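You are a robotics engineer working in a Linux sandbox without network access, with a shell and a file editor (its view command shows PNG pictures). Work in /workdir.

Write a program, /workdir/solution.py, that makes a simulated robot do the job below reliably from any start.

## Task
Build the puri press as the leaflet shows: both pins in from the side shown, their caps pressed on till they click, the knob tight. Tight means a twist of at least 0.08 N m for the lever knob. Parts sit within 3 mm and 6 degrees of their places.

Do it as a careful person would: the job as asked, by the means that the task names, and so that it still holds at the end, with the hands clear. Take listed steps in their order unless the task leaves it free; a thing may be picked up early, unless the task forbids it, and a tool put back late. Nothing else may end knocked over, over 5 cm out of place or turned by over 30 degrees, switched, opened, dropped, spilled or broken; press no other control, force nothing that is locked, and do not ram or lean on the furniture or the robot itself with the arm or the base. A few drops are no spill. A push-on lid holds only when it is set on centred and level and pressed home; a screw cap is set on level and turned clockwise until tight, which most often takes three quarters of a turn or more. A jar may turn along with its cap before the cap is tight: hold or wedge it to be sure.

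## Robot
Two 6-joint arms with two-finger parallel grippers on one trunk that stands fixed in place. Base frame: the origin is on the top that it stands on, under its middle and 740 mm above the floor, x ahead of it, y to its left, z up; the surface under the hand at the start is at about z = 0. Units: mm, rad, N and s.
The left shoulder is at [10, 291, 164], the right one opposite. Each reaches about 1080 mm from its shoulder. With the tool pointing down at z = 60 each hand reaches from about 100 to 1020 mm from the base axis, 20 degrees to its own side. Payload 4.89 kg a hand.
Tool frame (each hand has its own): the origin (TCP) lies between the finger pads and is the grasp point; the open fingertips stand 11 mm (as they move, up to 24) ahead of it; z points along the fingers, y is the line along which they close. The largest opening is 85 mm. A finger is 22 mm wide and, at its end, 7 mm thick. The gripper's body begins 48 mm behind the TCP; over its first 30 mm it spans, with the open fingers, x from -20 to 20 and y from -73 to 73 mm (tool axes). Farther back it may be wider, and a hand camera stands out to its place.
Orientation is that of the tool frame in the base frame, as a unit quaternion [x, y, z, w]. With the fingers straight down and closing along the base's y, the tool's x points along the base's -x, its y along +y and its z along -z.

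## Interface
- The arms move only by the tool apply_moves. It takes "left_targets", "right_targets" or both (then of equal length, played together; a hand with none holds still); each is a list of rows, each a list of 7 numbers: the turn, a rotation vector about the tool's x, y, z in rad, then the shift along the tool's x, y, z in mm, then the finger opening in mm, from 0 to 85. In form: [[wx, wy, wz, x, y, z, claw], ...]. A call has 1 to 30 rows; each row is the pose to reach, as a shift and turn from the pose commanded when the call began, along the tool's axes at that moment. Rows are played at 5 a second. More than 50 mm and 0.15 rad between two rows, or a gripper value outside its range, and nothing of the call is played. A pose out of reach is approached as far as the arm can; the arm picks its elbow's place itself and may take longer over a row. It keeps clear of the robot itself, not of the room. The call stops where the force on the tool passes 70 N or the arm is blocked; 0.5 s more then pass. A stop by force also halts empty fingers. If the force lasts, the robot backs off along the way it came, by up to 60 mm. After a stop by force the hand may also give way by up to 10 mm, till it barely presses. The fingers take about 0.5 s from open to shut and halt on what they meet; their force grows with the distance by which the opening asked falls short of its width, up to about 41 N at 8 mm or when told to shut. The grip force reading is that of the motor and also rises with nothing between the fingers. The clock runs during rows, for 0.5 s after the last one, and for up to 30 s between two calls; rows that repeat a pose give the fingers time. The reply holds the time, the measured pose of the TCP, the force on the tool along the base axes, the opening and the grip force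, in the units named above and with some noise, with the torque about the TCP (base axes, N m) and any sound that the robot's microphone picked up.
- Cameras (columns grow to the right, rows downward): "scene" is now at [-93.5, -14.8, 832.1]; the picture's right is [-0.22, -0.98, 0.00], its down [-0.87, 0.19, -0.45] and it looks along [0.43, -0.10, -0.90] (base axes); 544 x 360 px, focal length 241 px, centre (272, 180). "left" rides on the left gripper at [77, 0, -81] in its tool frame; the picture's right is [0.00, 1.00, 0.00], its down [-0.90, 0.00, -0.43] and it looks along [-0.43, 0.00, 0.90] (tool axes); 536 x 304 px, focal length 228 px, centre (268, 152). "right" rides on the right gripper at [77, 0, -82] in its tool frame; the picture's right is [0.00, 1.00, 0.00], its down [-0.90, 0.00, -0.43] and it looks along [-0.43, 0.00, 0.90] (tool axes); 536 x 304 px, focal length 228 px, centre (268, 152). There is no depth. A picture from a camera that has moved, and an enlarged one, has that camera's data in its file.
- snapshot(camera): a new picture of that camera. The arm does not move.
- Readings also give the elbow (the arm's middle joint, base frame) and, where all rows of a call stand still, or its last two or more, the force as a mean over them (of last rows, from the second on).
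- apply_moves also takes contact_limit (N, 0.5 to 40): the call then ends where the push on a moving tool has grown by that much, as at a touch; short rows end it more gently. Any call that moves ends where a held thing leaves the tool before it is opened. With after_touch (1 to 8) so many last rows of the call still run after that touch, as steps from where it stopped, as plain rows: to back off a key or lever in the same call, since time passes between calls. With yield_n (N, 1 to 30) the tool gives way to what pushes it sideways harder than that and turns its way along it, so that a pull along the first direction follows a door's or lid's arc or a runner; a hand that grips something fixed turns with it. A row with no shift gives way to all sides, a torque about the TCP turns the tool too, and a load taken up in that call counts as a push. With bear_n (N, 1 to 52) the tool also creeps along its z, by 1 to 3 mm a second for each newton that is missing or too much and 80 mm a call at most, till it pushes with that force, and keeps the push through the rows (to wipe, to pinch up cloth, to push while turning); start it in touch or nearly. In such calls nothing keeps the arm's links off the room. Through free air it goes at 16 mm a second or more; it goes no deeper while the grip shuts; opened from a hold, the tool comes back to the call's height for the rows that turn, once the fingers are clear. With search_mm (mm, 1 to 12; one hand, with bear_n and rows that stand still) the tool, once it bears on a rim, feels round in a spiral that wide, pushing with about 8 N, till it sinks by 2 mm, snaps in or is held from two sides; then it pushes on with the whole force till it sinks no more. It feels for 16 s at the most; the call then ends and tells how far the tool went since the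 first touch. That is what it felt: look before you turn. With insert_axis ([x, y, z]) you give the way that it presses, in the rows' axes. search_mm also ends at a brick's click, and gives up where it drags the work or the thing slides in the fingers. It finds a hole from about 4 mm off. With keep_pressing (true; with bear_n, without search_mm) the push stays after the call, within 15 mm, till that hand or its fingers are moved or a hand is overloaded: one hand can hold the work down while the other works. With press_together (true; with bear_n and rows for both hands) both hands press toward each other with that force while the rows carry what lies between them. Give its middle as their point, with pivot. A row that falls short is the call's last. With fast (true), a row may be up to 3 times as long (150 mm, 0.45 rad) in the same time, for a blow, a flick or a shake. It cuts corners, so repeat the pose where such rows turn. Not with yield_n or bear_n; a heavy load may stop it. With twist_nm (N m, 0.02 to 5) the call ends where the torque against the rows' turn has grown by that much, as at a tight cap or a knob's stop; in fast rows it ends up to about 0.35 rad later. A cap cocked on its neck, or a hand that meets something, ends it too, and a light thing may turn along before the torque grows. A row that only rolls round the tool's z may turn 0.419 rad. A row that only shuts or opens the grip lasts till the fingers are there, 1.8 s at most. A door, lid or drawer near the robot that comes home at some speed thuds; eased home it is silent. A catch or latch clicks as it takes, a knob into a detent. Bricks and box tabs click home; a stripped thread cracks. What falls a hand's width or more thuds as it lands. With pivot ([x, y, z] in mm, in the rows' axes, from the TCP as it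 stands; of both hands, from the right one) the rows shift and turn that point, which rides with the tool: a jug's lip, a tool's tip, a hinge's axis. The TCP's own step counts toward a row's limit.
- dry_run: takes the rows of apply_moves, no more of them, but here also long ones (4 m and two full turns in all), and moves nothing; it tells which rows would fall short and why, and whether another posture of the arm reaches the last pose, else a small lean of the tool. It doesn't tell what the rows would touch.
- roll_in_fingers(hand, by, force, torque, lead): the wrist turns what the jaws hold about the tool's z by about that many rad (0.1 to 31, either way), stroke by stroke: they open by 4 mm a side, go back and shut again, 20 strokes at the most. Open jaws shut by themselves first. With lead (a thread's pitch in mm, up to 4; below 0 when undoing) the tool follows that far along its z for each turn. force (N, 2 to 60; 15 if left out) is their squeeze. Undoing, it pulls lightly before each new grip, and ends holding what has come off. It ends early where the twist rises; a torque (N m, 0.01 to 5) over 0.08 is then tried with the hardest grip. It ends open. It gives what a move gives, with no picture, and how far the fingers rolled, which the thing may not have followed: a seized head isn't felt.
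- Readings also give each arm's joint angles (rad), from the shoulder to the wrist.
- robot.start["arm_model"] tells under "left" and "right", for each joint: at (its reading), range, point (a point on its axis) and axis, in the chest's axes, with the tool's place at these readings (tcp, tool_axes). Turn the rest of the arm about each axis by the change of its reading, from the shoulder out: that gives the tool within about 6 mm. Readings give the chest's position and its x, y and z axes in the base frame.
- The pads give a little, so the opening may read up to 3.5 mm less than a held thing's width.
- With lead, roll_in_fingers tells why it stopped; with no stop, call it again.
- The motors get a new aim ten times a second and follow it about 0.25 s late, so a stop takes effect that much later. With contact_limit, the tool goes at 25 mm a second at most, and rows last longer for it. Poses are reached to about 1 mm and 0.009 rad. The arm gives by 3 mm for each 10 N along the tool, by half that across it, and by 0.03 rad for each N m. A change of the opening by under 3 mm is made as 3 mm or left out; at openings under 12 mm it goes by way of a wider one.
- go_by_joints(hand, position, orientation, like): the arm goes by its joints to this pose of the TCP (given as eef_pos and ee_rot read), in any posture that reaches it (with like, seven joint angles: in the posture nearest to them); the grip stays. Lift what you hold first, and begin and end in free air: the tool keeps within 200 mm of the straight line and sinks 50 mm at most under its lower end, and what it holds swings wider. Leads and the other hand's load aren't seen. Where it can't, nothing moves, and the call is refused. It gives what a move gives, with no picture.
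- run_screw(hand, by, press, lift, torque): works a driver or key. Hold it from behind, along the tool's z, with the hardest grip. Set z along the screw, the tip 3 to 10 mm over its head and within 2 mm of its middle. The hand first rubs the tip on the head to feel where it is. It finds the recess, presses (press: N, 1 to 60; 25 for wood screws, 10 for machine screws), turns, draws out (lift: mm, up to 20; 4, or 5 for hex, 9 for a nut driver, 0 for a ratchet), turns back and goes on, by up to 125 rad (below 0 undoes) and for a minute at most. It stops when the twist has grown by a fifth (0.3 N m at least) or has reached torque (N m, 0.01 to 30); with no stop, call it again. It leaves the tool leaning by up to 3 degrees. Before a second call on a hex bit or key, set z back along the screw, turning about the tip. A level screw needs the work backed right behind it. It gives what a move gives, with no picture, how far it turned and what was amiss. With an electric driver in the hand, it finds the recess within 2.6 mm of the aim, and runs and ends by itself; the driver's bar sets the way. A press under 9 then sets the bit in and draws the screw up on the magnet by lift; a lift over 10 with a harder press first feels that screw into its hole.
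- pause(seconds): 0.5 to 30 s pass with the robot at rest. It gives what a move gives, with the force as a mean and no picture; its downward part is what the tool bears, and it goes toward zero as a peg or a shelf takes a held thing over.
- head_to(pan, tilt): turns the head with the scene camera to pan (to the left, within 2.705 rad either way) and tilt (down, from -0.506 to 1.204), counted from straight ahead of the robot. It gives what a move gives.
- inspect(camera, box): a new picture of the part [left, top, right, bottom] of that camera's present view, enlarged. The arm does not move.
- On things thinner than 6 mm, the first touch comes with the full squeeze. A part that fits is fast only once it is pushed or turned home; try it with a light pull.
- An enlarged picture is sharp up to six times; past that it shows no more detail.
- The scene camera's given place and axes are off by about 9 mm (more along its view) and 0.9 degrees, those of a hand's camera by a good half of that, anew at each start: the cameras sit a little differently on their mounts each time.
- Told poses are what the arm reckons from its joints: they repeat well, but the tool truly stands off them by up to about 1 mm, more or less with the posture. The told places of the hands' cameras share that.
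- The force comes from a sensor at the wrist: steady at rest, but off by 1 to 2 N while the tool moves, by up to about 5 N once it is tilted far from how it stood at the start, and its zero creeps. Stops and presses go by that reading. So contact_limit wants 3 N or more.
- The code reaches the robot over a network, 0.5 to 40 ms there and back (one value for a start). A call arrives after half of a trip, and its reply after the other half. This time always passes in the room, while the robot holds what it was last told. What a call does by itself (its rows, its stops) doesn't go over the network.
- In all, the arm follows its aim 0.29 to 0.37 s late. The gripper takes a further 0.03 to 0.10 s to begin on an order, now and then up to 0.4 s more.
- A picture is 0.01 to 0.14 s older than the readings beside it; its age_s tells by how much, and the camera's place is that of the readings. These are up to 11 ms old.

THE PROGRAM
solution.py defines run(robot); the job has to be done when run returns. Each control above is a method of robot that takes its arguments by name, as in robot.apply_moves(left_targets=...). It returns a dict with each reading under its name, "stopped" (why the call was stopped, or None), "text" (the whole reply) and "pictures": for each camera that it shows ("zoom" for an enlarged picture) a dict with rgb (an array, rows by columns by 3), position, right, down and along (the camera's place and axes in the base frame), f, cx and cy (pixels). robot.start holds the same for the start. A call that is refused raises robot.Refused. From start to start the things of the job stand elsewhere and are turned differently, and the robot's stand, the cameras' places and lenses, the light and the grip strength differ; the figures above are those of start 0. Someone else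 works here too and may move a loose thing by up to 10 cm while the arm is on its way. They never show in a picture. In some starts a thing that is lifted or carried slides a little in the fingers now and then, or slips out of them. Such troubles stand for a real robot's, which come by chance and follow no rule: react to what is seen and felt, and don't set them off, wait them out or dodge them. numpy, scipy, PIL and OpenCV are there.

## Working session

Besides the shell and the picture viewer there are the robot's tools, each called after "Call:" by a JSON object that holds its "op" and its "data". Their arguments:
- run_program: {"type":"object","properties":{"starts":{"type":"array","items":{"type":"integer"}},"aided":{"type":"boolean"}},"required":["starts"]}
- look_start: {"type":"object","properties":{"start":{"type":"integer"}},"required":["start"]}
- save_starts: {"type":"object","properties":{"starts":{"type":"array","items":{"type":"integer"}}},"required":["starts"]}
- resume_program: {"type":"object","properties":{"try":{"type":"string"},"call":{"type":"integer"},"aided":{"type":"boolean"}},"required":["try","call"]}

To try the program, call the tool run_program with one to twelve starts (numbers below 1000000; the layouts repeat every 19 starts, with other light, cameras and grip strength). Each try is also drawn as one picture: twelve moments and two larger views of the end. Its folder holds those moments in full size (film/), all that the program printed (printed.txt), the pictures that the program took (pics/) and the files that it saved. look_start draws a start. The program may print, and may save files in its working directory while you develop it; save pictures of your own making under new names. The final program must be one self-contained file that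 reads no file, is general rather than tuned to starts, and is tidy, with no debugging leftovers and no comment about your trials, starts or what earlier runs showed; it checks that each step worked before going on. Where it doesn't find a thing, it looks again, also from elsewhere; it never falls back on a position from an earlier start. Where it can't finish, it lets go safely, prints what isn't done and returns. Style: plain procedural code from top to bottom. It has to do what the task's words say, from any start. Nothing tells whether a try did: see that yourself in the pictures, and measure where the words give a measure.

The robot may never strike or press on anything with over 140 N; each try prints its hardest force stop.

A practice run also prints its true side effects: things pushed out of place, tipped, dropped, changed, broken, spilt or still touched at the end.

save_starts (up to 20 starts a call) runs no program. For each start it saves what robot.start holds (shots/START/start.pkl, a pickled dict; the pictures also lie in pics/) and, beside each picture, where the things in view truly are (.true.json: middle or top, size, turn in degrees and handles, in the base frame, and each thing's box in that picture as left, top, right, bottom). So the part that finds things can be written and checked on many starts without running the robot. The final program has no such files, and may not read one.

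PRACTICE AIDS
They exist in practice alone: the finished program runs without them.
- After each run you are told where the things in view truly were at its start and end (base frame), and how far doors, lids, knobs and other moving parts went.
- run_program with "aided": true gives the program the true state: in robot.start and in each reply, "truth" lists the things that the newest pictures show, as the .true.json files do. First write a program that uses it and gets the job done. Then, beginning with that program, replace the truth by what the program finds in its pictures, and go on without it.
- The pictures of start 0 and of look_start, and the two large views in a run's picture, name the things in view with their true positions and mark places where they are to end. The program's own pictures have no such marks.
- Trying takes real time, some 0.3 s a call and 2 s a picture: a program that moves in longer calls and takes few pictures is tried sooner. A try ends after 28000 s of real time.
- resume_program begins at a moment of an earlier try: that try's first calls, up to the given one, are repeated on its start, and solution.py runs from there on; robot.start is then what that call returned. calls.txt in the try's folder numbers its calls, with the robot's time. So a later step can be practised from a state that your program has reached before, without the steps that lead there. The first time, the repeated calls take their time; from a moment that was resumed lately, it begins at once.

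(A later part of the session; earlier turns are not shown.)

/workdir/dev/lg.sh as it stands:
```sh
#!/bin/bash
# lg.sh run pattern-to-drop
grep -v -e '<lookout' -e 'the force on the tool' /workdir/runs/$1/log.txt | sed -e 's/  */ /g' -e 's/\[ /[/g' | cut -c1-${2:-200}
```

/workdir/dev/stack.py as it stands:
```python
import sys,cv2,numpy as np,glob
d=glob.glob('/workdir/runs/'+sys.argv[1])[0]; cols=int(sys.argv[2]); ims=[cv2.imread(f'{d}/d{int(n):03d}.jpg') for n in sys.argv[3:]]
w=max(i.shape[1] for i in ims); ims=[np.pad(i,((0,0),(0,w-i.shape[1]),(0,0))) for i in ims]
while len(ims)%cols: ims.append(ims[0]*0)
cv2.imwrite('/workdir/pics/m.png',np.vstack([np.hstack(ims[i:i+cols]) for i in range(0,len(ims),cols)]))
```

Call:
{"op": "run_program", "data": {"starts": [2010,2003,1997,2001,1998,1995,2008,2009,2006,2011,2000,2002], "aided": true}}

```text
start 2010: the program ran to its end; ended at 856 s after 491 calls; force stops 0; side effects: none; picture: runs/034_start2010/film.png
truly, at the start (base frame, mm): press plate middle [269.0, 195.0, 25.0], turned -90.0 degrees; press lever middle [195.0, -150.0, 33.0], turned 112.0 degrees; hinge pin middle [137.0, 243.0, 26.0], turned -85.0 degrees; hinge pin middle [137.0, 139.0, 26.0], turned -85.0 degrees; lever knob middle [356.0, -245.0, 28.0], turned 7.0 degrees; pin cap middle [149.0, -233.0, 28.0], turned 0.0 degrees; puri press leaflet middle [515.0, -28.0, 133.0], turned -90.0 degrees; red chutney pot middle [428.0, 471.0, 26.0], turned -90.0 degrees; egg pakoda middle [344.0, 471.0, 25.0], turned -60.0 degrees; green chutney pot middle [428.0, 549.0, 26.0], turned -90.0 degrees; platter middle [350.0, 510.0, 6.0], turned -90.0 degrees; egg pakoda middle [268.0, 471.0, 25.0], turned 160.0 degrees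; egg pakoda middle [344.0, 549.0, 25.0], turned -130.0 degrees
truly, at the end (base frame, mm): press plate middle [246.0, -1.0, 45.0], turned -90.0 degrees; press lever middle [241.0, -1.0, 71.0], turned -90.0 degrees; hinge pin middle [138.0, 3.0, 66.0], turned 0.0 degrees; hinge pin middle [325.0, 1.0, 42.0], turned 180.0 degrees; lever knob middle [342.0, 0.0, 90.0], turned 47.0 degrees; pin cap middle [138.0, -30.0, 66.0], turned 0.0 degrees; pin cap middle [325.0, -32.0, 42.0], turned 0.0 degrees; green chutney pot middle [428.0, 549.0, 26.0], turned -90.0 degrees; red chutney pot middle [428.0, 471.0, 26.0], turned -90.0 degrees; egg pakoda middle [344.0, 471.0, 25.0], turned -60.0 degrees; platter middle [350.0, 510.0, 6.0], turned -90.0 degrees
The press is built.

start 2003: the program ran to its end; ended at 924 s after 560 calls; force stops 0; side effects: none; picture: runs/034_start2003/film.png
truly, at the start (base frame, mm): press plate middle [374.0, 200.0, 25.0], turned 17.0 degrees; press lever middle [362.0, -161.0, 33.0], turned -105.0 degrees; hinge pin middle [237.0, 243.0, 26.0], turned -85.0 degrees; hinge pin middle [237.0, 139.0, 26.0], turned -85.0 degrees; lever knob middle [537.0, -268.0, 16.0], turned 108.0 degrees; puri press leaflet middle [608.0, -5.0, 133.0], turned -91.0 degrees; red chutney pot middle [528.0, 471.0, 26.0], turned -90.0 degrees; press base middle [332.0, 0.0, 45.0], turned -90.0 degrees; small bamboo board middle [340.0, 0.0, 13.0], turned -90.0 degrees
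truly, at the end (base frame, mm): press plate middle [346.0, -2.0, 45.0], turned -91.0 degrees; press lever middle [342.0, -3.0, 71.0], turned -91.0 degrees; hinge pin middle [239.0, 3.0, 65.0], turned -178.0 degrees; hinge pin middle [425.0, -2.0, 42.0], turned 179.0 degrees; lever knob middle [443.0, -5.0, 90.0], turned -89.0 degrees; pin cap middle [238.0, -30.0, 65.0], turned -4.0 degrees; pin cap middle [424.0, -35.0, 42.0], turned -1.0 degrees; green chutney pot middle [528.0, 549.0, 26.0], turned -90.0 degrees; red chutney pot middle [528.0, 471.0, 26.0], turned -90.0 degrees; egg pakoda middle [444.0, 471.0, 25.0], turned -60.0 degrees; platter middle [450.0, 510.0, 6.0], turned -90.0 degrees; egg pakoda middle [368.0, 471.0, 25.0], turned 160.0 degrees
Setback: the plate isn't where it was.
The press is built.

start 1997: the program ran to its end; ended at 979 s after 674 calls; force stops 0; side effects: none; picture: runs/034_start1997/film.png
truly, at the start (base frame, mm): press plate middle [269.0, 245.0, 25.0], turned -90.0 degrees; press lever middle [200.0, -143.0, 25.0], turned -87.0 degrees; hinge pin middle [137.0, 189.0, 26.0], turned -85.0 degrees; lever knob middle [347.0, -211.0, 28.0], turned -108.0 degrees; puri press leaflet middle [510.0, 134.0, 133.0], turned -90.0 degrees; red chutney pot middle [428.0, 521.0, 26.0], turned -90.0 degrees; egg pakoda middle [344.0, 521.0, 25.0], turned -60.0 degrees; green chutney pot middle [428.0, 599.0, 26.0], turned -90.0 degrees
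truly, at the end (base frame, mm): press plate middle [249.0, 26.0, 45.0], turned -106.0 degrees; press lever middle [245.0, 26.0, 71.0], turned -105.0 degrees; hinge pin middle [146.0, 57.0, 65.0], turned 166.0 degrees; hinge pin middle [325.0, 7.0, 42.0], turned 165.0 degrees; lever knob middle [343.0, 0.0, 90.0], turned -73.0 degrees; pin cap middle [137.0, 25.0, 65.0], turned -16.0 degrees; pin cap middle [317.0, -25.0, 42.0], turned 165.0 degrees; red chutney pot middle [428.0, 521.0, 26.0], turned -90.0 degrees; green chutney pot middle [428.0, 599.0, 26.0], turned -90.0 degrees; platter middle [350.0, 560.0, 6.0], turned -90.0 degrees
Setback: the far pin caught on its way in.
Setback: the base isn't to be seen where it should be.
Setback: the far pin caught on its way in.
Setback: the fingers didn't get down to the lever.
The press is built.

start 2001: the program ran to its end; ended at 861 s after 524 calls; force stops 0; side effects: none; picture: runs/034_start2001/film.png
truly, at the start (base frame, mm): press plate middle [250.0, 145.0, 25.0], turned -8.0 degrees; press lever middle [243.0, -205.0, 33.0], turned -90.0 degrees; hinge pin middle [137.0, 193.0, 26.0], turned -85.0 degrees; hinge pin middle [137.0, 89.0, 26.0], turned -85.0 degrees; lever knob middle [262.0, -330.0, 28.0], turned 12.0 degrees; pin cap middle [149.0, -283.0, 28.0], turned 0.0 degrees; pin cap middle [209.0, -283.0, 28.0], turned 0.0 degrees; puri press leaflet middle [513.0, -59.0, 133.0], turned -90.0 degrees
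truly, at the end (base frame, mm): press plate middle [244.0, -50.0, 45.0], turned -91.0 degrees; press lever middle [241.0, -52.0, 71.0], turned -91.0 degrees; hinge pin middle [323.0, -48.0, 42.0], turned 180.0 degrees; hinge pin middle [137.0, -47.0, 65.0], turned -1.0 degrees; lever knob middle [342.0, -54.0, 90.0], turned 137.0 degrees; pin cap middle [137.0, -80.0, 65.0], turned 179.0 degrees; pin cap middle [323.0, -82.0, 42.0], turned 0.0 degrees; green chutney pot middle [428.0, 499.0, 26.0], turned -90.0 degrees; red chutney pot middle [428.0, 421.0, 26.0], turned -90.0 degrees; platter middle [350.0, 460.0, 6.0], turned -90.0 degrees; egg pakoda middle [344.0, 421.0, 25.0], turned -60.0 degrees
The press is built.

start 1998: the program ran to its end; ended at 288 s after 583 calls; force stops 0; side effects: none; picture: runs/034_start1998/film.png
truly, at the start (base frame, mm): press plate middle [369.0, 95.0, 25.0], turned -90.0 degrees; press lever middle [292.0, -384.0, 25.0], turned -86.0 degrees; hinge pin middle [237.0, 143.0, 26.0], turned -85.0 degrees; hinge pin middle [237.0, 39.0, 26.0], turned -85.0 degrees; lever knob middle [327.0, -220.0, 28.0], turned 169.0 degrees; puri press leaflet middle [603.0, -168.0, 133.0], turned -87.0 degrees; press base middle [332.0, -100.0, 45.0], turned -90.0 degrees; red chutney pot middle [528.0, 371.0, 26.0], turned -90.0 degrees; small bamboo board middle [340.0, -100.0, 13.0], turned -90.0 degrees; egg pakoda middle [444.0, 371.0, 25.0], turned -60.0 degrees
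truly, at the end (base frame, mm): press plate middle [339.0, 94.0, 25.0], turned 90.0 degrees; press lever middle [292.0, -384.0, 25.0], turned -86.0 degrees; hinge pin middle [237.0, 143.0, 26.0], turned -53.0 degrees; hinge pin middle [237.0, 39.0, 26.0], turned -53.0 degrees; lever knob middle [327.0, -220.0, 28.0], turned 169.0 degrees; green chutney pot middle [528.0, 449.0, 26.0], turned -90.0 degrees; egg pakoda middle [444.0, 449.0, 25.0], turned -130.0 degrees; egg pakoda middle [368.0, 449.0, 25.0], turned 90.0 degrees; platter middle [450.0, 410.0, 6.0], turned -90.0 degrees; red chutney pot middle [528.0, 371.0, 26.0], turned -90.0 degrees; egg pakoda middle [444.0, 371.0, 25.0], turned -60.0 degrees; egg pakoda middle [368.0, 371.0, 25.0], turned 160.0 degrees
Setback: the plate isn't where it was.
Setback: the plate slipped out of the fingers.
Setback: the right camera has nowhere to look from.
Setback: the right camera has nowhere to look from.
Setback: the right camera has nowhere to look from.
Setback: the right camera has nowhere to look from.
Setback: the right camera has nowhere to look from.
Setback: the right camera has nowhere to look from.
Setback: the right camera has nowhere to look from.
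Not done: plate, far pin, far cap, lever, near pin, near cap, knob.

start 1995: the program ran to its end; ended at 868 s after 508 calls; force stops 0; side effects: none; picture: runs/034_start1995/film.png
truly, at the start (base frame, mm): press plate middle [375.0, 150.0, 25.0], turned 82.0 degrees; press lever middle [343.0, -205.0, 33.0], turned -90.0 degrees; hinge pin middle [237.0, 193.0, 26.0], turned -85.0 degrees; hinge pin middle [237.0, 89.0, 26.0], turned -85.0 degrees; lever knob middle [361.0, -325.0, 28.0], turned 124.0 degrees; puri press leaflet middle [599.0, -74.0, 133.0], turned -90.0 degrees; press base middle [332.0, -50.0, 45.0], turned -90.0 degrees; red chutney pot middle [528.0, 421.0, 26.0], turned -90.0 degrees; small bamboo board middle [340.0, -50.0, 13.0], turned -90.0 degrees; egg pakoda middle [444.0, 421.0, 25.0], turned -60.0 degrees; egg pakoda middle [368.0, 421.0, 25.0], turned 160.0 degrees; platter middle [450.0, 460.0, 6.0], turned -90.0 degrees
truly, at the end (base frame, mm): press plate middle [346.0, -51.0, 45.0], turned -90.0 degrees; press lever middle [342.0, -54.0, 71.0], turned -91.0 degrees; hinge pin middle [239.0, -49.0, 65.0], turned 0.0 degrees; hinge pin middle [425.0, -49.0, 42.0], turned -180.0 degrees; lever knob middle [444.0, -55.0, 90.0], turned 161.0 degrees; pin cap middle [239.0, -82.0, 65.0], turned 0.0 degrees; pin cap middle [425.0, -82.0, 42.0], turned 0.0 degrees; green chutney pot middle [528.0, 499.0, 26.0], turned -90.0 degrees; egg pakoda middle [444.0, 499.0, 25.0], turned -130.0 degrees; egg pakoda middle [368.0, 499.0, 25.0], turned 90.0 degrees; red chutney pot middle [528.0, 421.0, 26.0], turned -90.0 degrees; platter middle [450.0, 460.0, 6.0], turned -90.0 degrees; egg pakoda middle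 [444.0, 421.0, 25.0], turned -60.0 degrees; egg pakoda middle [368.0, 421.0, 25.0], turned 160.0 degrees
Setback: the lever sat askew.
Setback: the lever sat askew.
Setback: the lever sat askew.
Setback: the lever sat askew.
Not done: setting plate and lever straight.

start 2008: the program ran to its end; ended at 798 s after 528 calls; force stops 0; side effects: none; picture: runs/034_start2008/film.png
truly, at the start (base frame, mm): press plate middle [269.0, 245.0, 25.0], turned -90.0 degrees; press lever middle [243.0, -105.0, 33.0], turned -90.0 degrees; hinge pin middle [137.0, 189.0, 26.0], turned -85.0 degrees; lever knob middle [374.0, -237.0, 28.0], turned -3.0 degrees; pin cap middle [149.0, -183.0, 28.0], turned 0.0 degrees; puri press leaflet middle [516.0, -6.0, 133.0], turned -90.0 degrees; red chutney pot middle [428.0, 521.0, 26.0], turned -90.0 degrees; egg pakoda middle [344.0, 521.0, 25.0], turned -60.0 degrees; platter middle [350.0, 560.0, 6.0], turned -90.0 degrees
truly, at the end (base frame, mm): press plate middle [246.0, 48.0, 45.0], turned -92.0 degrees; press lever middle [242.0, 47.0, 71.0], turned -92.0 degrees; hinge pin middle [139.0, 55.0, 66.0], turned -5.0 degrees; hinge pin middle [325.0, 48.0, 42.0], turned -179.0 degrees; lever knob middle [343.0, 43.0, 90.0], turned 42.0 degrees; pin cap middle [137.0, 22.0, 66.0], turned -6.0 degrees; pin cap middle [324.0, 15.0, 42.0], turned 178.0 degrees; red chutney pot middle [428.0, 521.0, 26.0], turned -90.0 degrees; platter middle [350.0, 560.0, 6.0], turned -90.0 degrees
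The press is built.

start 2009: the program ran to its end; ended at 721 s after 418 calls; force stops 0; side effects: none; picture: runs/034_start2009/film.png
truly, at the start (base frame, mm): press plate middle [377.0, 269.0, 25.0], turned -84.0 degrees; press lever middle [343.0, -105.0, 33.0], turned -90.0 degrees; hinge pin middle [237.0, 293.0, 26.0], turned -85.0 degrees; hinge pin middle [237.0, 189.0, 26.0], turned -85.0 degrees; lever knob middle [354.0, -226.0, 28.0], turned 143.0 degrees; pin cap middle [249.0, -183.0, 28.0], turned 0.0 degrees; pin cap middle [309.0, -183.0, 28.0], turned 0.0 degrees; red chutney pot middle [528.0, 521.0, 26.0], turned -90.0 degrees; green chutney pot middle [528.0, 599.0, 26.0], turned -90.0 degrees; puri press leaflet middle [590.0, 101.0, 133.0], turned -89.0 degrees; platter middle [450.0, 560.0, 6.0], turned -90.0 degrees; press base middle [332.0, 50.0, 45.0], turned -90.0 degrees; small bamboo board middle [340.0, 50.0, 13.0], turned -90.0 degrees
truly, at the end (base frame, mm): press plate middle [346.0, 49.0, 45.0], turned -90.0 degrees; press lever middle [341.0, 48.0, 71.0], turned -90.0 degrees; hinge pin middle [238.0, 52.0, 66.0], turned -179.0 degrees; hinge pin middle [425.0, 52.0, 42.0], turned -180.0 degrees; lever knob middle [443.0, 49.0, 90.0], turned 177.0 degrees; pin cap middle [238.0, 18.0, 66.0], turned -179.0 degrees; pin cap middle [425.0, 19.0, 42.0], turned 0.0 degrees; red chutney pot middle [528.0, 521.0, 26.0], turned -90.0 degrees; green chutney pot middle [528.0, 599.0, 26.0], turned -90.0 degrees; egg pakoda middle [444.0, 521.0, 25.0], turned -60.0 degrees; platter middle [450.0, 560.0, 6.0], turned -90.0 degrees
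The press is built.

start 2006: the program ran to its end; ended at 907 s after 613 calls; force stops 0; side effects: none; picture: runs/034_start2006/film.png
truly, at the start (base frame, mm): press plate middle [269.0, 245.0, 25.0], turned -90.0 degrees; press lever middle [243.0, -105.0, 33.0], turned -90.0 degrees; hinge pin middle [137.0, 189.0, 26.0], turned -85.0 degrees; lever knob middle [329.0, -161.0, 28.0], turned -16.0 degrees; pin cap middle [149.0, -183.0, 28.0], turned 0.0 degrees; puri press leaflet middle [493.0, 119.0, 133.0], turned -91.0 degrees; red chutney pot middle [428.0, 521.0, 26.0], turned -90.0 degrees; egg pakoda middle [344.0, 521.0, 25.0], turned -60.0 degrees; green chutney pot middle [428.0, 599.0, 26.0], turned -90.0 degrees; egg pakoda middle [268.0, 521.0, 25.0], turned 160.0 degrees; platter middle [350.0, 560.0, 6.0], turned -90.0 degrees; press base middle [232.0, 50.0, 45.0], turned -90.0 degrees; egg pakoda middle [344.0, 599.0, 25.0], turned -130.0 degrees; small bamboo board middle [240.0, 50.0, 13.0], turned -90.0 degrees
truly, at the end (base frame, mm): press plate middle [246.0, 49.0, 45.0], turned -89.0 degrees; press lever middle [243.0, 47.0, 71.0], turned -90.0 degrees; hinge pin middle [139.0, 50.0, 65.0], turned -179.0 degrees; hinge pin middle [325.0, 52.0, 42.0], turned 0.0 degrees; lever knob middle [344.0, 47.0, 90.0], turned 3.0 degrees; pin cap middle [139.0, 17.0, 65.0], turned -179.0 degrees; pin cap middle [326.0, 19.0, 42.0], turned 0.0 degrees; green chutney pot middle [428.0, 599.0, 26.0], turned -90.0 degrees; red chutney pot middle [428.0, 521.0, 26.0], turned -90.0 degrees; egg pakoda middle [344.0, 599.0, 25.0], turned -130.0 degrees; egg pakoda middle [344.0, 521.0, 25.0], turned -60.0 degrees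; platter middle [350.0, 560.0, 6.0], turned -90.0 degrees
Setback: the lever sat askew.
Setback: the lever sat askew.
Setback: the lever sat askew.
The press is built.

start 2011: the program ran to its end; ended at 744 s after 416 calls; force stops 0; side effects: none; picture: runs/034_start2011/film.png
truly, at the start (base frame, mm): press plate middle [369.0, 145.0, 25.0], turned -90.0 degrees; press lever middle [312.0, -197.0, 34.0], turned 89.0 degrees; hinge pin middle [237.0, 193.0, 26.0], turned -67.0 degrees; hinge pin middle [237.0, 89.0, 26.0], turned -98.0 degrees; lever knob middle [467.0, -314.0, 28.0], turned 162.0 degrees; pin cap middle [249.0, -283.0, 28.0], turned 0.0 degrees; pin cap middle [309.0, -283.0, 28.0], turned 0.0 degrees; puri press leaflet middle [599.0, -16.0, 133.0], turned -89.0 degrees; red chutney pot middle [528.0, 421.0, 26.0], turned -90.0 degrees; egg pakoda middle [444.0, 421.0, 25.0], turned -60.0 degrees; press base middle [332.0, -50.0, 45.0], turned -90.0 degrees
truly, at the end (base frame, mm): press plate middle [344.0, -51.0, 45.0], turned -90.0 degrees; press lever middle [340.0, -53.0, 71.0], turned -90.0 degrees; hinge pin middle [424.0, -49.0, 42.0], turned -179.0 degrees; hinge pin middle [237.0, -50.0, 66.0], turned -178.0 degrees; lever knob middle [441.0, -53.0, 90.0], turned -163.0 degrees; pin cap middle [237.0, -83.0, 66.0], turned -1.0 degrees; pin cap middle [424.0, -82.0, 42.0], turned 0.0 degrees; green chutney pot middle [528.0, 499.0, 26.0], turned -90.0 degrees; egg pakoda middle [444.0, 499.0, 25.0], turned -130.0 degrees; egg pakoda middle [368.0, 499.0, 25.0], turned 90.0 degrees; red chutney pot middle [528.0, 421.0, 26.0], turned -90.0 degrees; platter middle [450.0, 460.0, 6.0], turned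 -90.0 degrees; egg pakoda middle [444.0, 421.0, 25.0], turned -60.0 degrees; egg pakoda middle [368.0, 421.0, 25.0], turned 160.0 degrees
The press is built.

start 2000: the program ran to its end; ended at 764 s after 421 calls; force stops 0; side effects: none; picture: runs/034_start2000/film.png
truly, at the start (base frame, mm): press plate middle [365.0, 180.0, 25.0], turned 75.0 degrees; press lever middle [300.0, -193.0, 32.0], turned 103.0 degrees; hinge pin middle [237.0, 193.0, 26.0], turned -85.0 degrees; hinge pin middle [237.0, 89.0, 26.0], turned -85.0 degrees; lever knob middle [450.0, -224.0, 28.0], turned -61.0 degrees; pin cap middle [249.0, -283.0, 28.0], turned 0.0 degrees; pin cap middle [309.0, -283.0, 28.0], turned 0.0 degrees; puri press leaflet middle [600.0, -44.0, 133.0], turned -93.0 degrees; press base middle [332.0, -50.0, 45.0], turned -90.0 degrees; small bamboo board middle [340.0, -50.0, 13.0], turned -90.0 degrees; red chutney pot middle [528.0, 421.0, 26.0], turned -90.0 degrees; egg pakoda middle [444.0, 421.0, 25.0], turned -60.0 degrees; green chutney pot middle [528.0, 499.0, 26.0], turned -90.0 degrees; platter middle [450.0, 460.0, 6.0], turned -90.0 degrees; egg pakoda middle [368.0, 421.0, 25.0], turned 160.0 degrees
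truly, at the end (base frame, mm): press plate middle [345.0, -51.0, 45.0], turned -94.0 degrees; press lever middle [340.0, -52.0, 71.0], turned -94.0 degrees; hinge pin middle [238.0, -40.0, 66.0], turned 177.0 degrees; hinge pin middle [424.0, -54.0, 42.0], turned 176.0 degrees; lever knob middle [441.0, -59.0, 90.0], turned -24.0 degrees; pin cap middle [235.0, -73.0, 66.0], turned -6.0 degrees; pin cap middle [422.0, -87.0, 42.0], turned -4.0 degrees; green chutney pot middle [528.0, 499.0, 26.0], turned -90.0 degrees; egg pakoda middle [444.0, 499.0, 25.0], turned -130.0 degrees; egg pakoda middle [368.0, 499.0, 25.0], turned 90.0 degrees; red chutney pot middle [528.0, 421.0, 26.0], turned -90.0 degrees; egg pakoda middle [444.0, 421.0, 25.0], turned -60.0 degrees; platter middle [450.0, 460.0, 6.0], turned -90.0 degrees; egg pakoda middle [368.0, 421.0, 25.0], turned 160.0 degrees
The press is built.

start 2002: the program ran to its end; ended at 738 s after 451 calls; force stops 0; side effects: none; picture: runs/034_start2002/film.png
truly, at the start (base frame, mm): press plate middle [319.0, 195.0, 25.0], turned -90.0 degrees; press lever middle [280.0, -149.0, 33.0], turned -90.0 degrees; hinge pin middle [187.0, 243.0, 26.0], turned -85.0 degrees; hinge pin middle [187.0, 139.0, 26.0], turned -85.0 degrees; lever knob middle [303.0, -277.0, 28.0], turned 57.0 degrees; puri press leaflet middle [557.0, -46.0, 133.0], turned -90.0 degrees; red chutney pot middle [478.0, 471.0, 26.0], turned -90.0 degrees
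truly, at the end (base frame, mm): press plate middle [296.0, -2.0, 45.0], turned -89.0 degrees; press lever middle [292.0, -4.0, 71.0], turned -90.0 degrees; hinge pin middle [188.0, -1.0, 66.0], turned -1.0 degrees; hinge pin middle [375.0, 1.0, 42.0], turned -179.0 degrees; lever knob middle [393.0, -4.0, 90.0], turned 90.0 degrees; pin cap middle [189.0, -34.0, 66.0], turned 0.0 degrees; pin cap middle [375.0, -32.0, 42.0], turned 1.0 degrees; green chutney pot middle [478.0, 549.0, 26.0], turned -90.0 degrees; red chutney pot middle [478.0, 471.0, 26.0], turned -90.0 degrees; egg pakoda middle [394.0, 549.0, 25.0], turned -130.0 degrees; egg pakoda middle [394.0, 471.0, 25.0], turned -60.0 degrees; platter middle [400.0, 510.0, 6.0], turned -90.0 degrees
The press is built.
```

```bash
cd /workdir; dev/lg.sh 034_start1998 200 | awk '/build PLATE 0/,/build PLATE 4/' | cut -c1-190; echo; dev/lg.sh 034_start1997 200 | grep -v '^ [a-z]' | awk '/build FAR PIN 0/,/build FAR CAP 0/'
```

```text
 69.0 548 build PLATE 0
 107.2 578 <identify plate True [354.8 93.7 19.4] z[0. -0. 1.] yaw0.2 sh [0.78 0.73] d001
 107.2 579 <plan_pick left [370. 94. 44.] z[-0. 0. -1.] x[1. 0. -0.] rest None dry 28
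 114.6 593 <identify plate True [354.7 93.3 19.4] z[0. -0. 1.] yaw0.1 sh [0.66 0.72 0.07] d002
 114.6 593 !! pick_up the plate isn't where it was
 114.6 593 !! build the plate isn't where it was
 114.6 593 build PLATE 1
 114.6 593 overview (0.5,)
 141.0 642 <take_stock d003
 leaflet [507.1 -172.3 2.4] z[-0. 0.01 1. ] yaw3.4 0.58
 base [331.5 -101.3 31.9] z[0. 0. 1.] yaw0.1 0.58
 lever [290.1 -384.4 21.2] z[-0. 0.03 -1. ] yaw3.9 0.48
 plate [342.7 65.7 20. ] z[0.01 0. 1. ] yaw2.2 0.66
 far pin [235.1 145. 27.2] z[0.01 1. -0.01] yaw-90.6 0.58
 near pin [235.2 41.3 27.6] z[0. 1. 0.] yaw94.4 0.60
 knob [326.5 -220.7 31.3] z[-0.04 0.03 1. ] yaw21.9 0.72
 far cap [307.7 -332.4 32.3] z[1. -0.04 0.07] yaw-2.7 0.57
 near cap [247.7 -332.8 31.5] z[1. -0.06 0.04] yaw-1.7 0.51
 166.1 666 <identify plate True [342.6 65.3 19.4] z[0. -0.01 1. ] yaw2.1 sh [0.78 0.74] d004
 166.1 667 <plan_pick left [358. 66. 44.] z[-0. 0.01 -1. ] x[1. 0.04 -0. ] rest None dry 42
 173.5 674 <identify plate True [342.6 65.2 19.7] z[0. -0. 1.] yaw2.1 sh [0.77 0.77 0.8 ] d005
 178.5 679 <feel left short 0.0 F[-0.2 -0.2 0.3]
 180.7 681 <settle left [0.38 -0.23 0.21] 0.011
 184.2 686 !! take_note the plate slipped out of the fingers
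 184.2 686 !! pick_up the plate slipped out of the fingers
 184.2 686 !! build the plate slipped out of the fingers
 184.2 686 build PLATE 2
 184.2 686 overview (1.0,)
 204.4 752 <take_stock d006
 leaflet [507.1 -172.3 2.4] z[-0. 0.01 1. ] yaw3.4 0.51
 base [331.5 -101.3 31.9] z[0. 0. 1.] yaw0.1 0.62
 lever [289.8 -384.7 21.2] z[-0. 0.04 -1. ] yaw3.8 0.50
 far pin [235.7 145. 25.4] z[0. 1. -0.01] yaw-90.5 0.54
 near pin [235.7 41.2 25.7] z[-0. 1. -0.01] yaw-90.3 0.58
 knob [326.5 -220.8 31.5] z[-0.04 0.01 1. ] yaw21.9 0.66
 far cap [307.7 -332.6 32. ] z[0.99 -0.04 0.11] yaw-2.5 0.57
 near cap [310.7 -339.9 21. ] z[-0.99 -0.11 -0.09] yaw6.2 0.56
 plate [342. 62.5 18.9] z[0. -0. 1.] yaw2.8 0.67
 241.9 782 <identify plate True [342.4 62.8 19.4] z[0. -0. 1.] yaw2.4 sh [0.78 0.73] d007
 241.9 784 <plan_pick left [357. 63. 44.] z[-0. 0. -1.] x[1. 0.04 -0. ] rest None dry 56
 249.2 791 <identify plate True [342.2 62.7 19.7] z[0. -0. 1.] yaw2.4 sh [0.76 0.77 0.75] d008
 254.1 795 <feel left short 0.0 F[0.3 -0.2 0.4]
 256.3 797 <settle left [-0.49 -0.46 0.42] 0.006
 259.6 802 <pick_up opening 18.1 grip 25.3
 259.6 802 line_up plate
 261.6 836 !! lookout the right camera has nowhere to look from
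 261.6 836 !! line_up the right camera has nowhere to look from
 261.6 836 !! build the right camera has nowhere to look from
 261.6 836 build PLATE 3
 261.6 836 overview (0.0,)
 261.6 883 !! lookout the right camera has nowhere to look from
 261.6 883 !! overview the right camera has nowhere to look from
 261.6 883 !! take_stock the right camera has nowhere to look from
 261.6 883 !! build the right camera has nowhere to look from
 261.6 883 build PLATE 4

 153.9 627 build FAR PIN 0
 177.2 652 <identify far pin True [137.8 193.2 26.6] z[-0.01 1. -0.01] yaw-90.5 sh [0.41 0.43] d006
 178.9 654 <plan_pick left [138. 218. 44.] z[-0. 0.18 -0.98] x[-0.01 0.98 0.18] rest None dry 46
 183.4 660 <identify far pin True [138. 193.2 26.7] z[-0.01 1. -0.01] yaw-90.6 sh [0.42 0.53 0.7 ] d007
 188.2 664 <feel left short 0.0 F[-0.4 0.5 0.9]
 190.3 666 <settle left [-0.09 0.19 0.54] 0.007
 193.6 671 <pick_up opening 15.6 grip 24.1
 193.6 671 line_up far pin
 200.3 687 <measure far pin rel [-1.37 -43.97 10.53] rot [-0.02 0.05 1. ] base [232.18 47.6 19.27] -0.35 sh [0.24 0.61 0.61 0.41] off 0.50 inhand [0.57 -0.29 -0.92] -0.022 d008
 206.5 699 <measure far pin rel [1.45 -2.5 58.6 ] rot [0. 0. 1.] base [231.88 47.45 18.21] 0.24 sh [0.09 0.57 0.68 0.26] off 0.59 inhand [0.97 -0.34 -1.08] -0.035 d009
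 208.9 705 <measure far pin rel [0.64 -0.24 58.07] rot [-0. -0.01 1. ] base [231.48 48. 17.48] 0.08 sh [0.15 0.57 0.65 0.25] off 0.41 inhand [0.59 -0.18 -0.49] -0.021 d010
 211.0 707 <settle left [-0.16 -0.27 -0.17] 0.005
 213.6 712 <feel left short 0.0 F[0.5 0.4 -1. ]
 213.6 716 <measure far pin rel [0.3 -0.56 40.54] rot [0. 0.01 1. ] base [231.48 47.99 17.12] 0.34 sh [0.17 0.71 0.61 0.34] off 0.61 inhand [0.96 0.1 -1.18] -0.035 d011
 217.6 724 <feel left short 19.0 F[2. 0. -3.3]
 217.6 727 <measure far pin rel [-3.99 3.52 35.71] rot [-0.12 0. 0.99] base [231.01 46.72 19.9 ] -6.01 sh [0.21 0.31 0.51 0.29] off 0.35 inhand [1.44 0.51 -0.74] -0.029 d012
 220.2 732 !! build the far pin caught on its way in
 220.2 732 build FAR PIN 1
 220.2 732 overview (0.5,)
 231.3 761 <take_stock d013
 231.3 768 line_up far pin
 241.2 780 measure failed d014
 241.2 780 !! measure the base isn't to be seen where it should be
 241.2 780 !! line_up the base isn't to be seen where it should be
 241.2 780 !! build the base isn't to be seen where it should be
 241.2 780 build FAR PIN 2
 241.2 780 overview (1.0,)
 252.0 809 <take_stock d015
 252.0 815 put_down far pin
 262.4 826 <feel left short 16.5 F[-0.2 -0.1 1. ]
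 262.4 826 <lower left height 1.5 F[-0.2 -0.1 1. ]
 278.3 849 <identify far pin True [254.9 244.8 18.5] z[0.02 1. 0.06] yaw89.2 sh [0.6 0.62] d016
 278.3 851 <plan_pick left [255. 272. 38.] z[0. 0.06 -1. ] x[0.02 1. 0.06] rest None dry 72
 285.2 858 <identify far pin True [255. 244.9 19. ] z[0.02 1. 0.07] yaw89.3 sh [0.45 0.73 0.62] d017
 290.0 862 <feel left short 0.0 F[-0.3 0.7 0.4]
 290.0 862 <settle left [0.09 0.04 -0.39] 0.004
 293.3 867 <pick_up opening 15.6 grip 24.1
 293.3 867 line_up far pin
 301.1 882 <measure far pin rel [-2.73 -47.1 13.4 ] rot [-0.04 0.01 1. ] base [233.82 33.06 16.13] -16.23 sh [0.26 0.32 0.77 0.73] off 0.33 inhand [0.02 0.1 -1.14] 0.008 d018
 307.3 895 <measure far pin rel [3.34 -2.06 54. ] rot [-0. -0. 1.] base [233.07 38.22 12.82] -15.78 sh [0.24 0.35 0.66 0.4 ] off 0.42 inhand [0.43 -0.15 -1.47] 0.014 d019
 310.1 902 <measure far pin rel [0.35 0.5 58.95] rot [0.01 -0. 1. ] base [233.12 38.02 13. ] -15.70 sh [0.17 0.35 0.72 0.55] off 0.48 inhand [0.15 0.26 -1.3 ] 0.015 d020
 313.7 907 <settle left [0.36 -0.19 -0.08] 0.008
 315.7 909 <feel left short 9.9 F[0.2 0.1 0.2]
 315.7 914 <measure far pin rel [-8.32 -2.02 56.76] rot [-0.03 0.03 1. ] base [237.46 32.17 12.51] -17.25 sh [0.3 0.59 0.61 0.51] off 0.40 inhand [0.67 0.34 -1.14] -0.021 d021
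 318.2 917 !! build the far pin caught on its way in
 318.2 917 build FAR PIN 3
 318.2 917 overview (0.0,)
 330.0 937 <take_stock d022
 330.0 938 line_up far pin
 337.3 951 <measure far pin rel [0.46 -50.19 4.15] rot [0.01 -0.03 1. ] base [236.72 31.24 12.09] -16.17 sh [0.5 0.64 0.68 0.69] off 0.75 inhand [0.09 0.06 -1.44] 0.005 d023
 344.8 967 <measure far pin rel [0.29 -0.68 58.72] rot [-0.01 0.01 1. ] base [236.8 31.29 12.13] -16.26 sh [0.33 0.65 0.76 0.65] off 0.65 inhand [0.2 -0.26 -1.3 ] 0.001 d024
 346.9 973 <measure far pin rel [-0.35 0.67 60.26] rot [-0.01 -0. 1. ] base [236.75 31.92 11.98] -16.57 sh [0.2 0.58 0.72 0.48] off 0.45 inhand [0.53 -0.35 -1.34] -0.000 d025
 350.1 976 <settle left [-0.18 0.6 -0.94] 0.003
 352.7 980 <feel left short 0.0 F[2.2 2.3 0.9]
 352.7 983 <measure far pin rel [0.24 -0.04 39.9 ] rot [-0. -0.01 1. ] base [236.72 31.41 12.11] -16.35 sh [0.52 0.65 0.73 0.55] off 0.64 inhand [0.34 -0.44 -1. ] 0.003 d026
 358.5 995 <feel left short 0.0 F[0.3 0.4 0.5]
 358.5 998 <measure far pin rel [-0.3 -0.13 4.23] rot [0.01 -0. 1. ] base [236.52 31.4 12.26] -16.29 sh [0.53 0.64 0.52 0.73] off 0.61 inhand [0.13 -0.42 -1.06] -0.002 d027
 363.0 1003 check far pin
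 363.0 1005 <measure far pin rel [0.19 0.81 4.31] rot [0.01 0. 1. ] base [236.65 31.16 12.46] -16.29 sh [0.71 0.69 0.66 0.69] off 0.68 d028
 363.0 1005 build FAR CAP 0
```

```bash
cd /workdir && for r in 1995 2006; do dev/lg.sh 034_start$r 200 | grep -v '^ [a-z]' | awk '/true_up 0/,/end/' | grep -v 'measure plate'; done;  dev/lg.sh 034_start1997 200 | grep -v '^ [a-z]' | awk '/build LEVER 0/,/line_up/'; dev/lg.sh 034_start2000 200 | grep  '<measure' | sed -e 's/rot.*base/base/' -e 's/sh .*//'
```

```text
 712.4 1397 true_up 0
 731.2 1426 <measure lever rel [-1.32 -1.42 -0.15] rot [0.02 -0. -0. ] base [331.34 -52.07 12.17] -0.12 sh [0.59 0.65 0.76 0.77] off 0.17 mid -1.7 d041
 747.0 1440 <feel left short 0.0 F[-0.4 -0.7 1.8]
 747.0 1440 <settle left [0.3 -0.02 0.03] 0.006
 749.5 1445 <feel left short 0.0 F[-1.6 0.2 2. ]
 752.5 1448 !! true_up the lever sat askew
 752.5 1448 true_up 1
 766.6 1472 <measure lever rel [-0.36 -0.83 0.15] rot [0.04 -0. -0.02] base [331.38 -52.23 11.61] -0.05 sh [0.56 0.64 0.73 0.76] off 0.17 mid -2.5 d043
 783.7 1486 <feel right short 0.0 F[0.6 -0.4 0. ]
 783.7 1486 <settle right [-0.18 0.38 0.12] 0.007
 785.9 1490 <feel right short 0.0 F[0.4 2.5 0.1]
 788.9 1494 !! true_up the lever sat askew
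 788.9 1494 true_up 2
 803.3 1517 <measure lever rel [-0.39 -0.95 0.25] rot [0.04 -0. -0.02] base [331.16 -52.28 11.43] -0.04 sh [0.52 0.63 0.71 0.75] off 0.20 mid -2.6 d045
 821.2 1532 <feel left short 0.0 F[-0.1 -0.7 2.1]
 821.2 1532 <settle left [0.14 0.08 0.25] 0.004
 823.4 1536 <feel left short 0.0 F[-0.1 2. 2. ]
 826.4 1539 !! true_up the lever sat askew
 826.4 1539 true_up 3
 841.5 1561 <measure lever rel [-0.55 -0.95 0.12] rot [0.03 -0. -0.02] base [331.5 -51.87 11.7 ] 0.08 sh [0.6 0.66 0.76 0.74] off 0.15 mid -3.1 d047
 859.1 1576 <feel right short 0.0 F[0.5 -0.2 0.6]
 859.1 1576 <settle right [0.05 -0.34 -0.16] 0.005
 861.5 1580 <feel right short 0.0 F[-0.3 2.4 0.6]
 864.5 1583 !! true_up the lever sat askew
 868.0 1587 end
 759.4 1521 true_up 0
 779.1 1548 <measure lever rel [-1.36 -0.75 -0.08] rot [0.01 -0. -0.01] base [232.19 47.95 12.36] 0.65 sh [0.61 0.72 0.74 0.75] off 0.51 mid -2.1 d043
 795.3 1560 <feel left short 0.0 F[0.5 0.5 0.9]
 797.5 1562 <settle left [-0.41 -0.86 0.26] 0.001
 800.0 1567 <feel left short 0.0 F[-1.1 1.1 1. ]
 803.2 1570 !! true_up the lever sat askew
 803.2 1570 true_up 1
 817.8 1594 <measure lever rel [-0.58 -0.81 0.01] rot [0.02 -0. -0.01] base [232.19 47.53 12.21] 0.66 sh [0.59 0.71 0.74 0.74] off 0.51 mid -2.2 d045
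 835.2 1608 <feel right short 0.0 F[0. 0.4 -0.2]
 835.2 1608 <settle right [-0.2 -0.28 -0.35] 0.005
 837.6 1613 <feel right short 0.0 F[-1.4 1.7 0.3]
 840.7 1616 !! true_up the lever sat askew
 840.7 1616 true_up 2
 856.0 1640 <measure lever rel [0.23 -0.73 -0.04] rot [0.02 -0. -0.01] base [232.09 47.47 12.06] 0.88 sh [0.56 0.69 0.77 0.78] off 0.44 mid -2.0 d047
 874.0 1654 <feel left short 0.0 F[0.1 0.4 1.1]
 874.0 1654 <settle left [-0.25 0.07 -0.1 ] 0.003
 876.4 1658 <feel left short 0.0 F[0.3 2.1 1.3]
 879.5 1661 !! true_up the lever sat askew
 879.5 1661 true_up 3
 894.6 1683 <measure lever rel [0.18 -0.72 0.05] rot [0.02 -0. -0.01] base [231.98 47.45 12.1 ] 0.94 sh [0.6 0.72 0.77 0.77] off 0.47 mid -1.9 d049
 906.8 1694 end
 443.4 1136 build LEVER 0
 461.2 1156 <identify lever True [197.7 -142.8 20. ] z[0. -0.01 1. ] yaw3.1 sh [0.61 0.54] d034
 461.2 1157 <plan_pick right [175. -144. 39.] z[-0. 0.01 -1. ] x[-1. -0.05 0. ] rest None dry 110
 466.5 1163 <identify lever True [197.9 -142.7 19.9] z[0. -0.01 1. ] yaw3.1 sh [0.54 0.55 0.72] d035
 471.6 1167 <feel right short 4.6 F[0.7 0.2 0.5]
 473.0 1168 !! pick_up the fingers didn't get down to the lever
 473.0 1168 !! build the fingers didn't get down to the lever
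 473.0 1168 build LEVER 1
 473.0 1168 overview (0.5,)
 490.9 1194 <take_stock d036
 500.5 1206 <identify lever True [197.6 -142.9 20. ] z[0. -0.01 1. ] yaw3.1 sh [0.66 0.63] d037
 500.5 1208 <plan_pick right [200. -143. 39.] z[-0. 0.01 -1. ] x[-1. -0.05 0. ] rest None dry 124
 505.8 1214 <identify lever True [197.8 -142.8 19.9] z[0. -0.01 1. ] yaw3.1 sh [0.63 0.62 0.73] d038
 510.9 1219 <feel right short 0.0 F[-0.2 0. 1. ]
 510.9 1219 <settle right [0.04 0.11 -0.23] 0.011
 514.2 1224 <pick_up opening 15.9 grip 23.6
 514.2 1224 line_up lever
 137.7 579 <measure plate rel [-1.61 0.12 49.77] base [330.6 -50.42 11.59] -0.01 
 141.7 586 <measure plate rel [0.23 -0.78 25.69] base [330.53 -50.46 11.83] 0.06 
 151.8 603 <measure plate rel [0.56 -0.47 0.31] base [330.44 -50.53 11.46] 0.06 
 197.1 659 <measure far pin rel [-0.17 -49.97 4.22] base [330.48 -51.37 10.96] 0.32 
 204.3 672 <measure far pin rel [-0.47 0.79 59.71] base [330.84 -51.17 11.44] 0.04 
 210.2 683 <measure far pin rel [0.09 0.16 39.38] base [330.57 -50.87 11.67] -0.06 
 215.6 695 <measure far pin rel [-0.14 -0.41 4.2 ] base [330.51 -50.2 11.97] -0.21 
 220.3 702 <measure far pin rel [-0.01 1.2 4.07] base [330.45 -50.32 11.87] 0.02 
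 262.8 758 <measure far cap rel [-1.82 50.2 -0.39] base [330.98 -50.62 12.23] 0.04 
 268.6 769 <measure far cap rel [0.02 0.68 16.22] base [330.73 -50.73 12.49] 0.01 
 304.3 843 <measure far cap rel [0.48 0.59 1.14] base [331.35 -52.1 13. ] -1.69 
 352.9 910 <measure lever rel [-2.33 -0.7 51.85] base [331.43 -52.15 12.46] -1.68 
 355.8 915 <measure lever rel [0.37 0.08 25.91] base [331.25 -51.96 12.57] -1.73 
 369.8 938 <measure lever rel [0.02 0.03 -0.59] base [331.52 -51.64 11.37] -1.75 
 408.0 988 <measure near pin rel [-0.8 -48.51 4.44] base [331.1 -51.85 11.76] -1.74 
 413.5 998 <measure near pin rel [0.6 -0.54 59.66] base [331.15 -52.17 12.06] -1.70 
 418.2 1007 <measure near pin rel [0.28 0.6 40.06] base [331.04 -52.97 11.92] -1.77 
 423.6 1017 <measure near pin rel [-0.56 0.52 5. ] base [330.98 -53.01 11.86] -1.82 
 428.1 1025 <measure near pin rel [0.3 1.07 4.99] base [330.86 -52.71 11.94] -1.77 
 467.2 1080 <measure near cap rel [-1.54 51.52 0.62] base [331.37 -52.26 11.69] -1.70 
 472.6 1088 <measure near cap rel [0.16 -0.12 16.53] base [331.31 -52.47 11.83] -1.86 
 512.5 1161 <measure near cap rel [0.16 -0.04 1.24] base [331.24 -51.88 11.74] -1.61 
 552.3 1215 <measure knob rel [-0.16 1.04 51.85] base [331.24 -51.88 11.74] -1.61 
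 555.7 1221 <measure knob rel [-2.41 1.16 17.02] base [331.24 -51.88 11.74] -1.61 
 557.4 1224 <measure knob rel [-0.02 0.38 17.76] base [331.24 -51.88 11.74] -1.61 
 733.1 1465 <measure knob rel [-0.06 -0.02 -0.07] base [331.24 -51.88 11.74] -1.61 
 752.4 1488 <measure plate rel [0.13 -0.8 0.2 ] base [329.63 -50.77 11.63] -3.82 
 752.4 1492 <measure lever rel [-0.81 0.25 1.48] base [329.46 -50.6 11.39] -3.69 
```

```bash
cd /workdir && python dev/stack.py 034_start1997 1 5 8 9 18; dev/lg.sh 034_start1997 260 | grep -e calibrate -e 'measure plate'
```

```text
 5.3 5 calibrate 0
 49.4 103 <calibrate [232. 50.5 32. ] z[0. 0. 1.] yaw0.4 L[-2.33 4.56 -5.34 -0.77 -0.02 0.61] R[-1.31 -0.56 -3.05 0.25 0.72 -0.45] sh [0.74 0.69 0.68 0.7 0.71 0.68 0.61]
 136.9 600 <measure plate rel [-1.8 0.47 49.97] rot [-0. 0. 0.01] base [232.3 50.26 12.32] 0.27 sh [0.6 0.62 0.69 0.7 ] off 0.74 mid 0.5 inhand [-0.58 -0.29 -0.41] 0.001 d003
 140.9 608 <measure plate rel [0.19 -0.41 25.82] rot [-0. 0. 0.01] base [232.58 50.05 12.78] 0.28 sh [0.56 0.64 0.71 0.75] off 0.81 mid -0.4 inhand [-0.48 -0.11 -0.42] -0.001 d004
 153.9 627 <measure plate rel [0.25 -0.11 0.39] rot [0. 0. -0.01] base [232.29 49.76 12.32] 0.33 sh [0.61 0.68 0.8 0.74] off 0.70 mid -0.1 d005
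 968.0 1886 <measure plate rel [0.22 0.17 0.1 ] rot [0. 0.01 0. ] base [235.23 29.52 12.54] -15.01 sh [0.56 0.53 0.69 0.59] off 0.72 mid 0.1 d061
```

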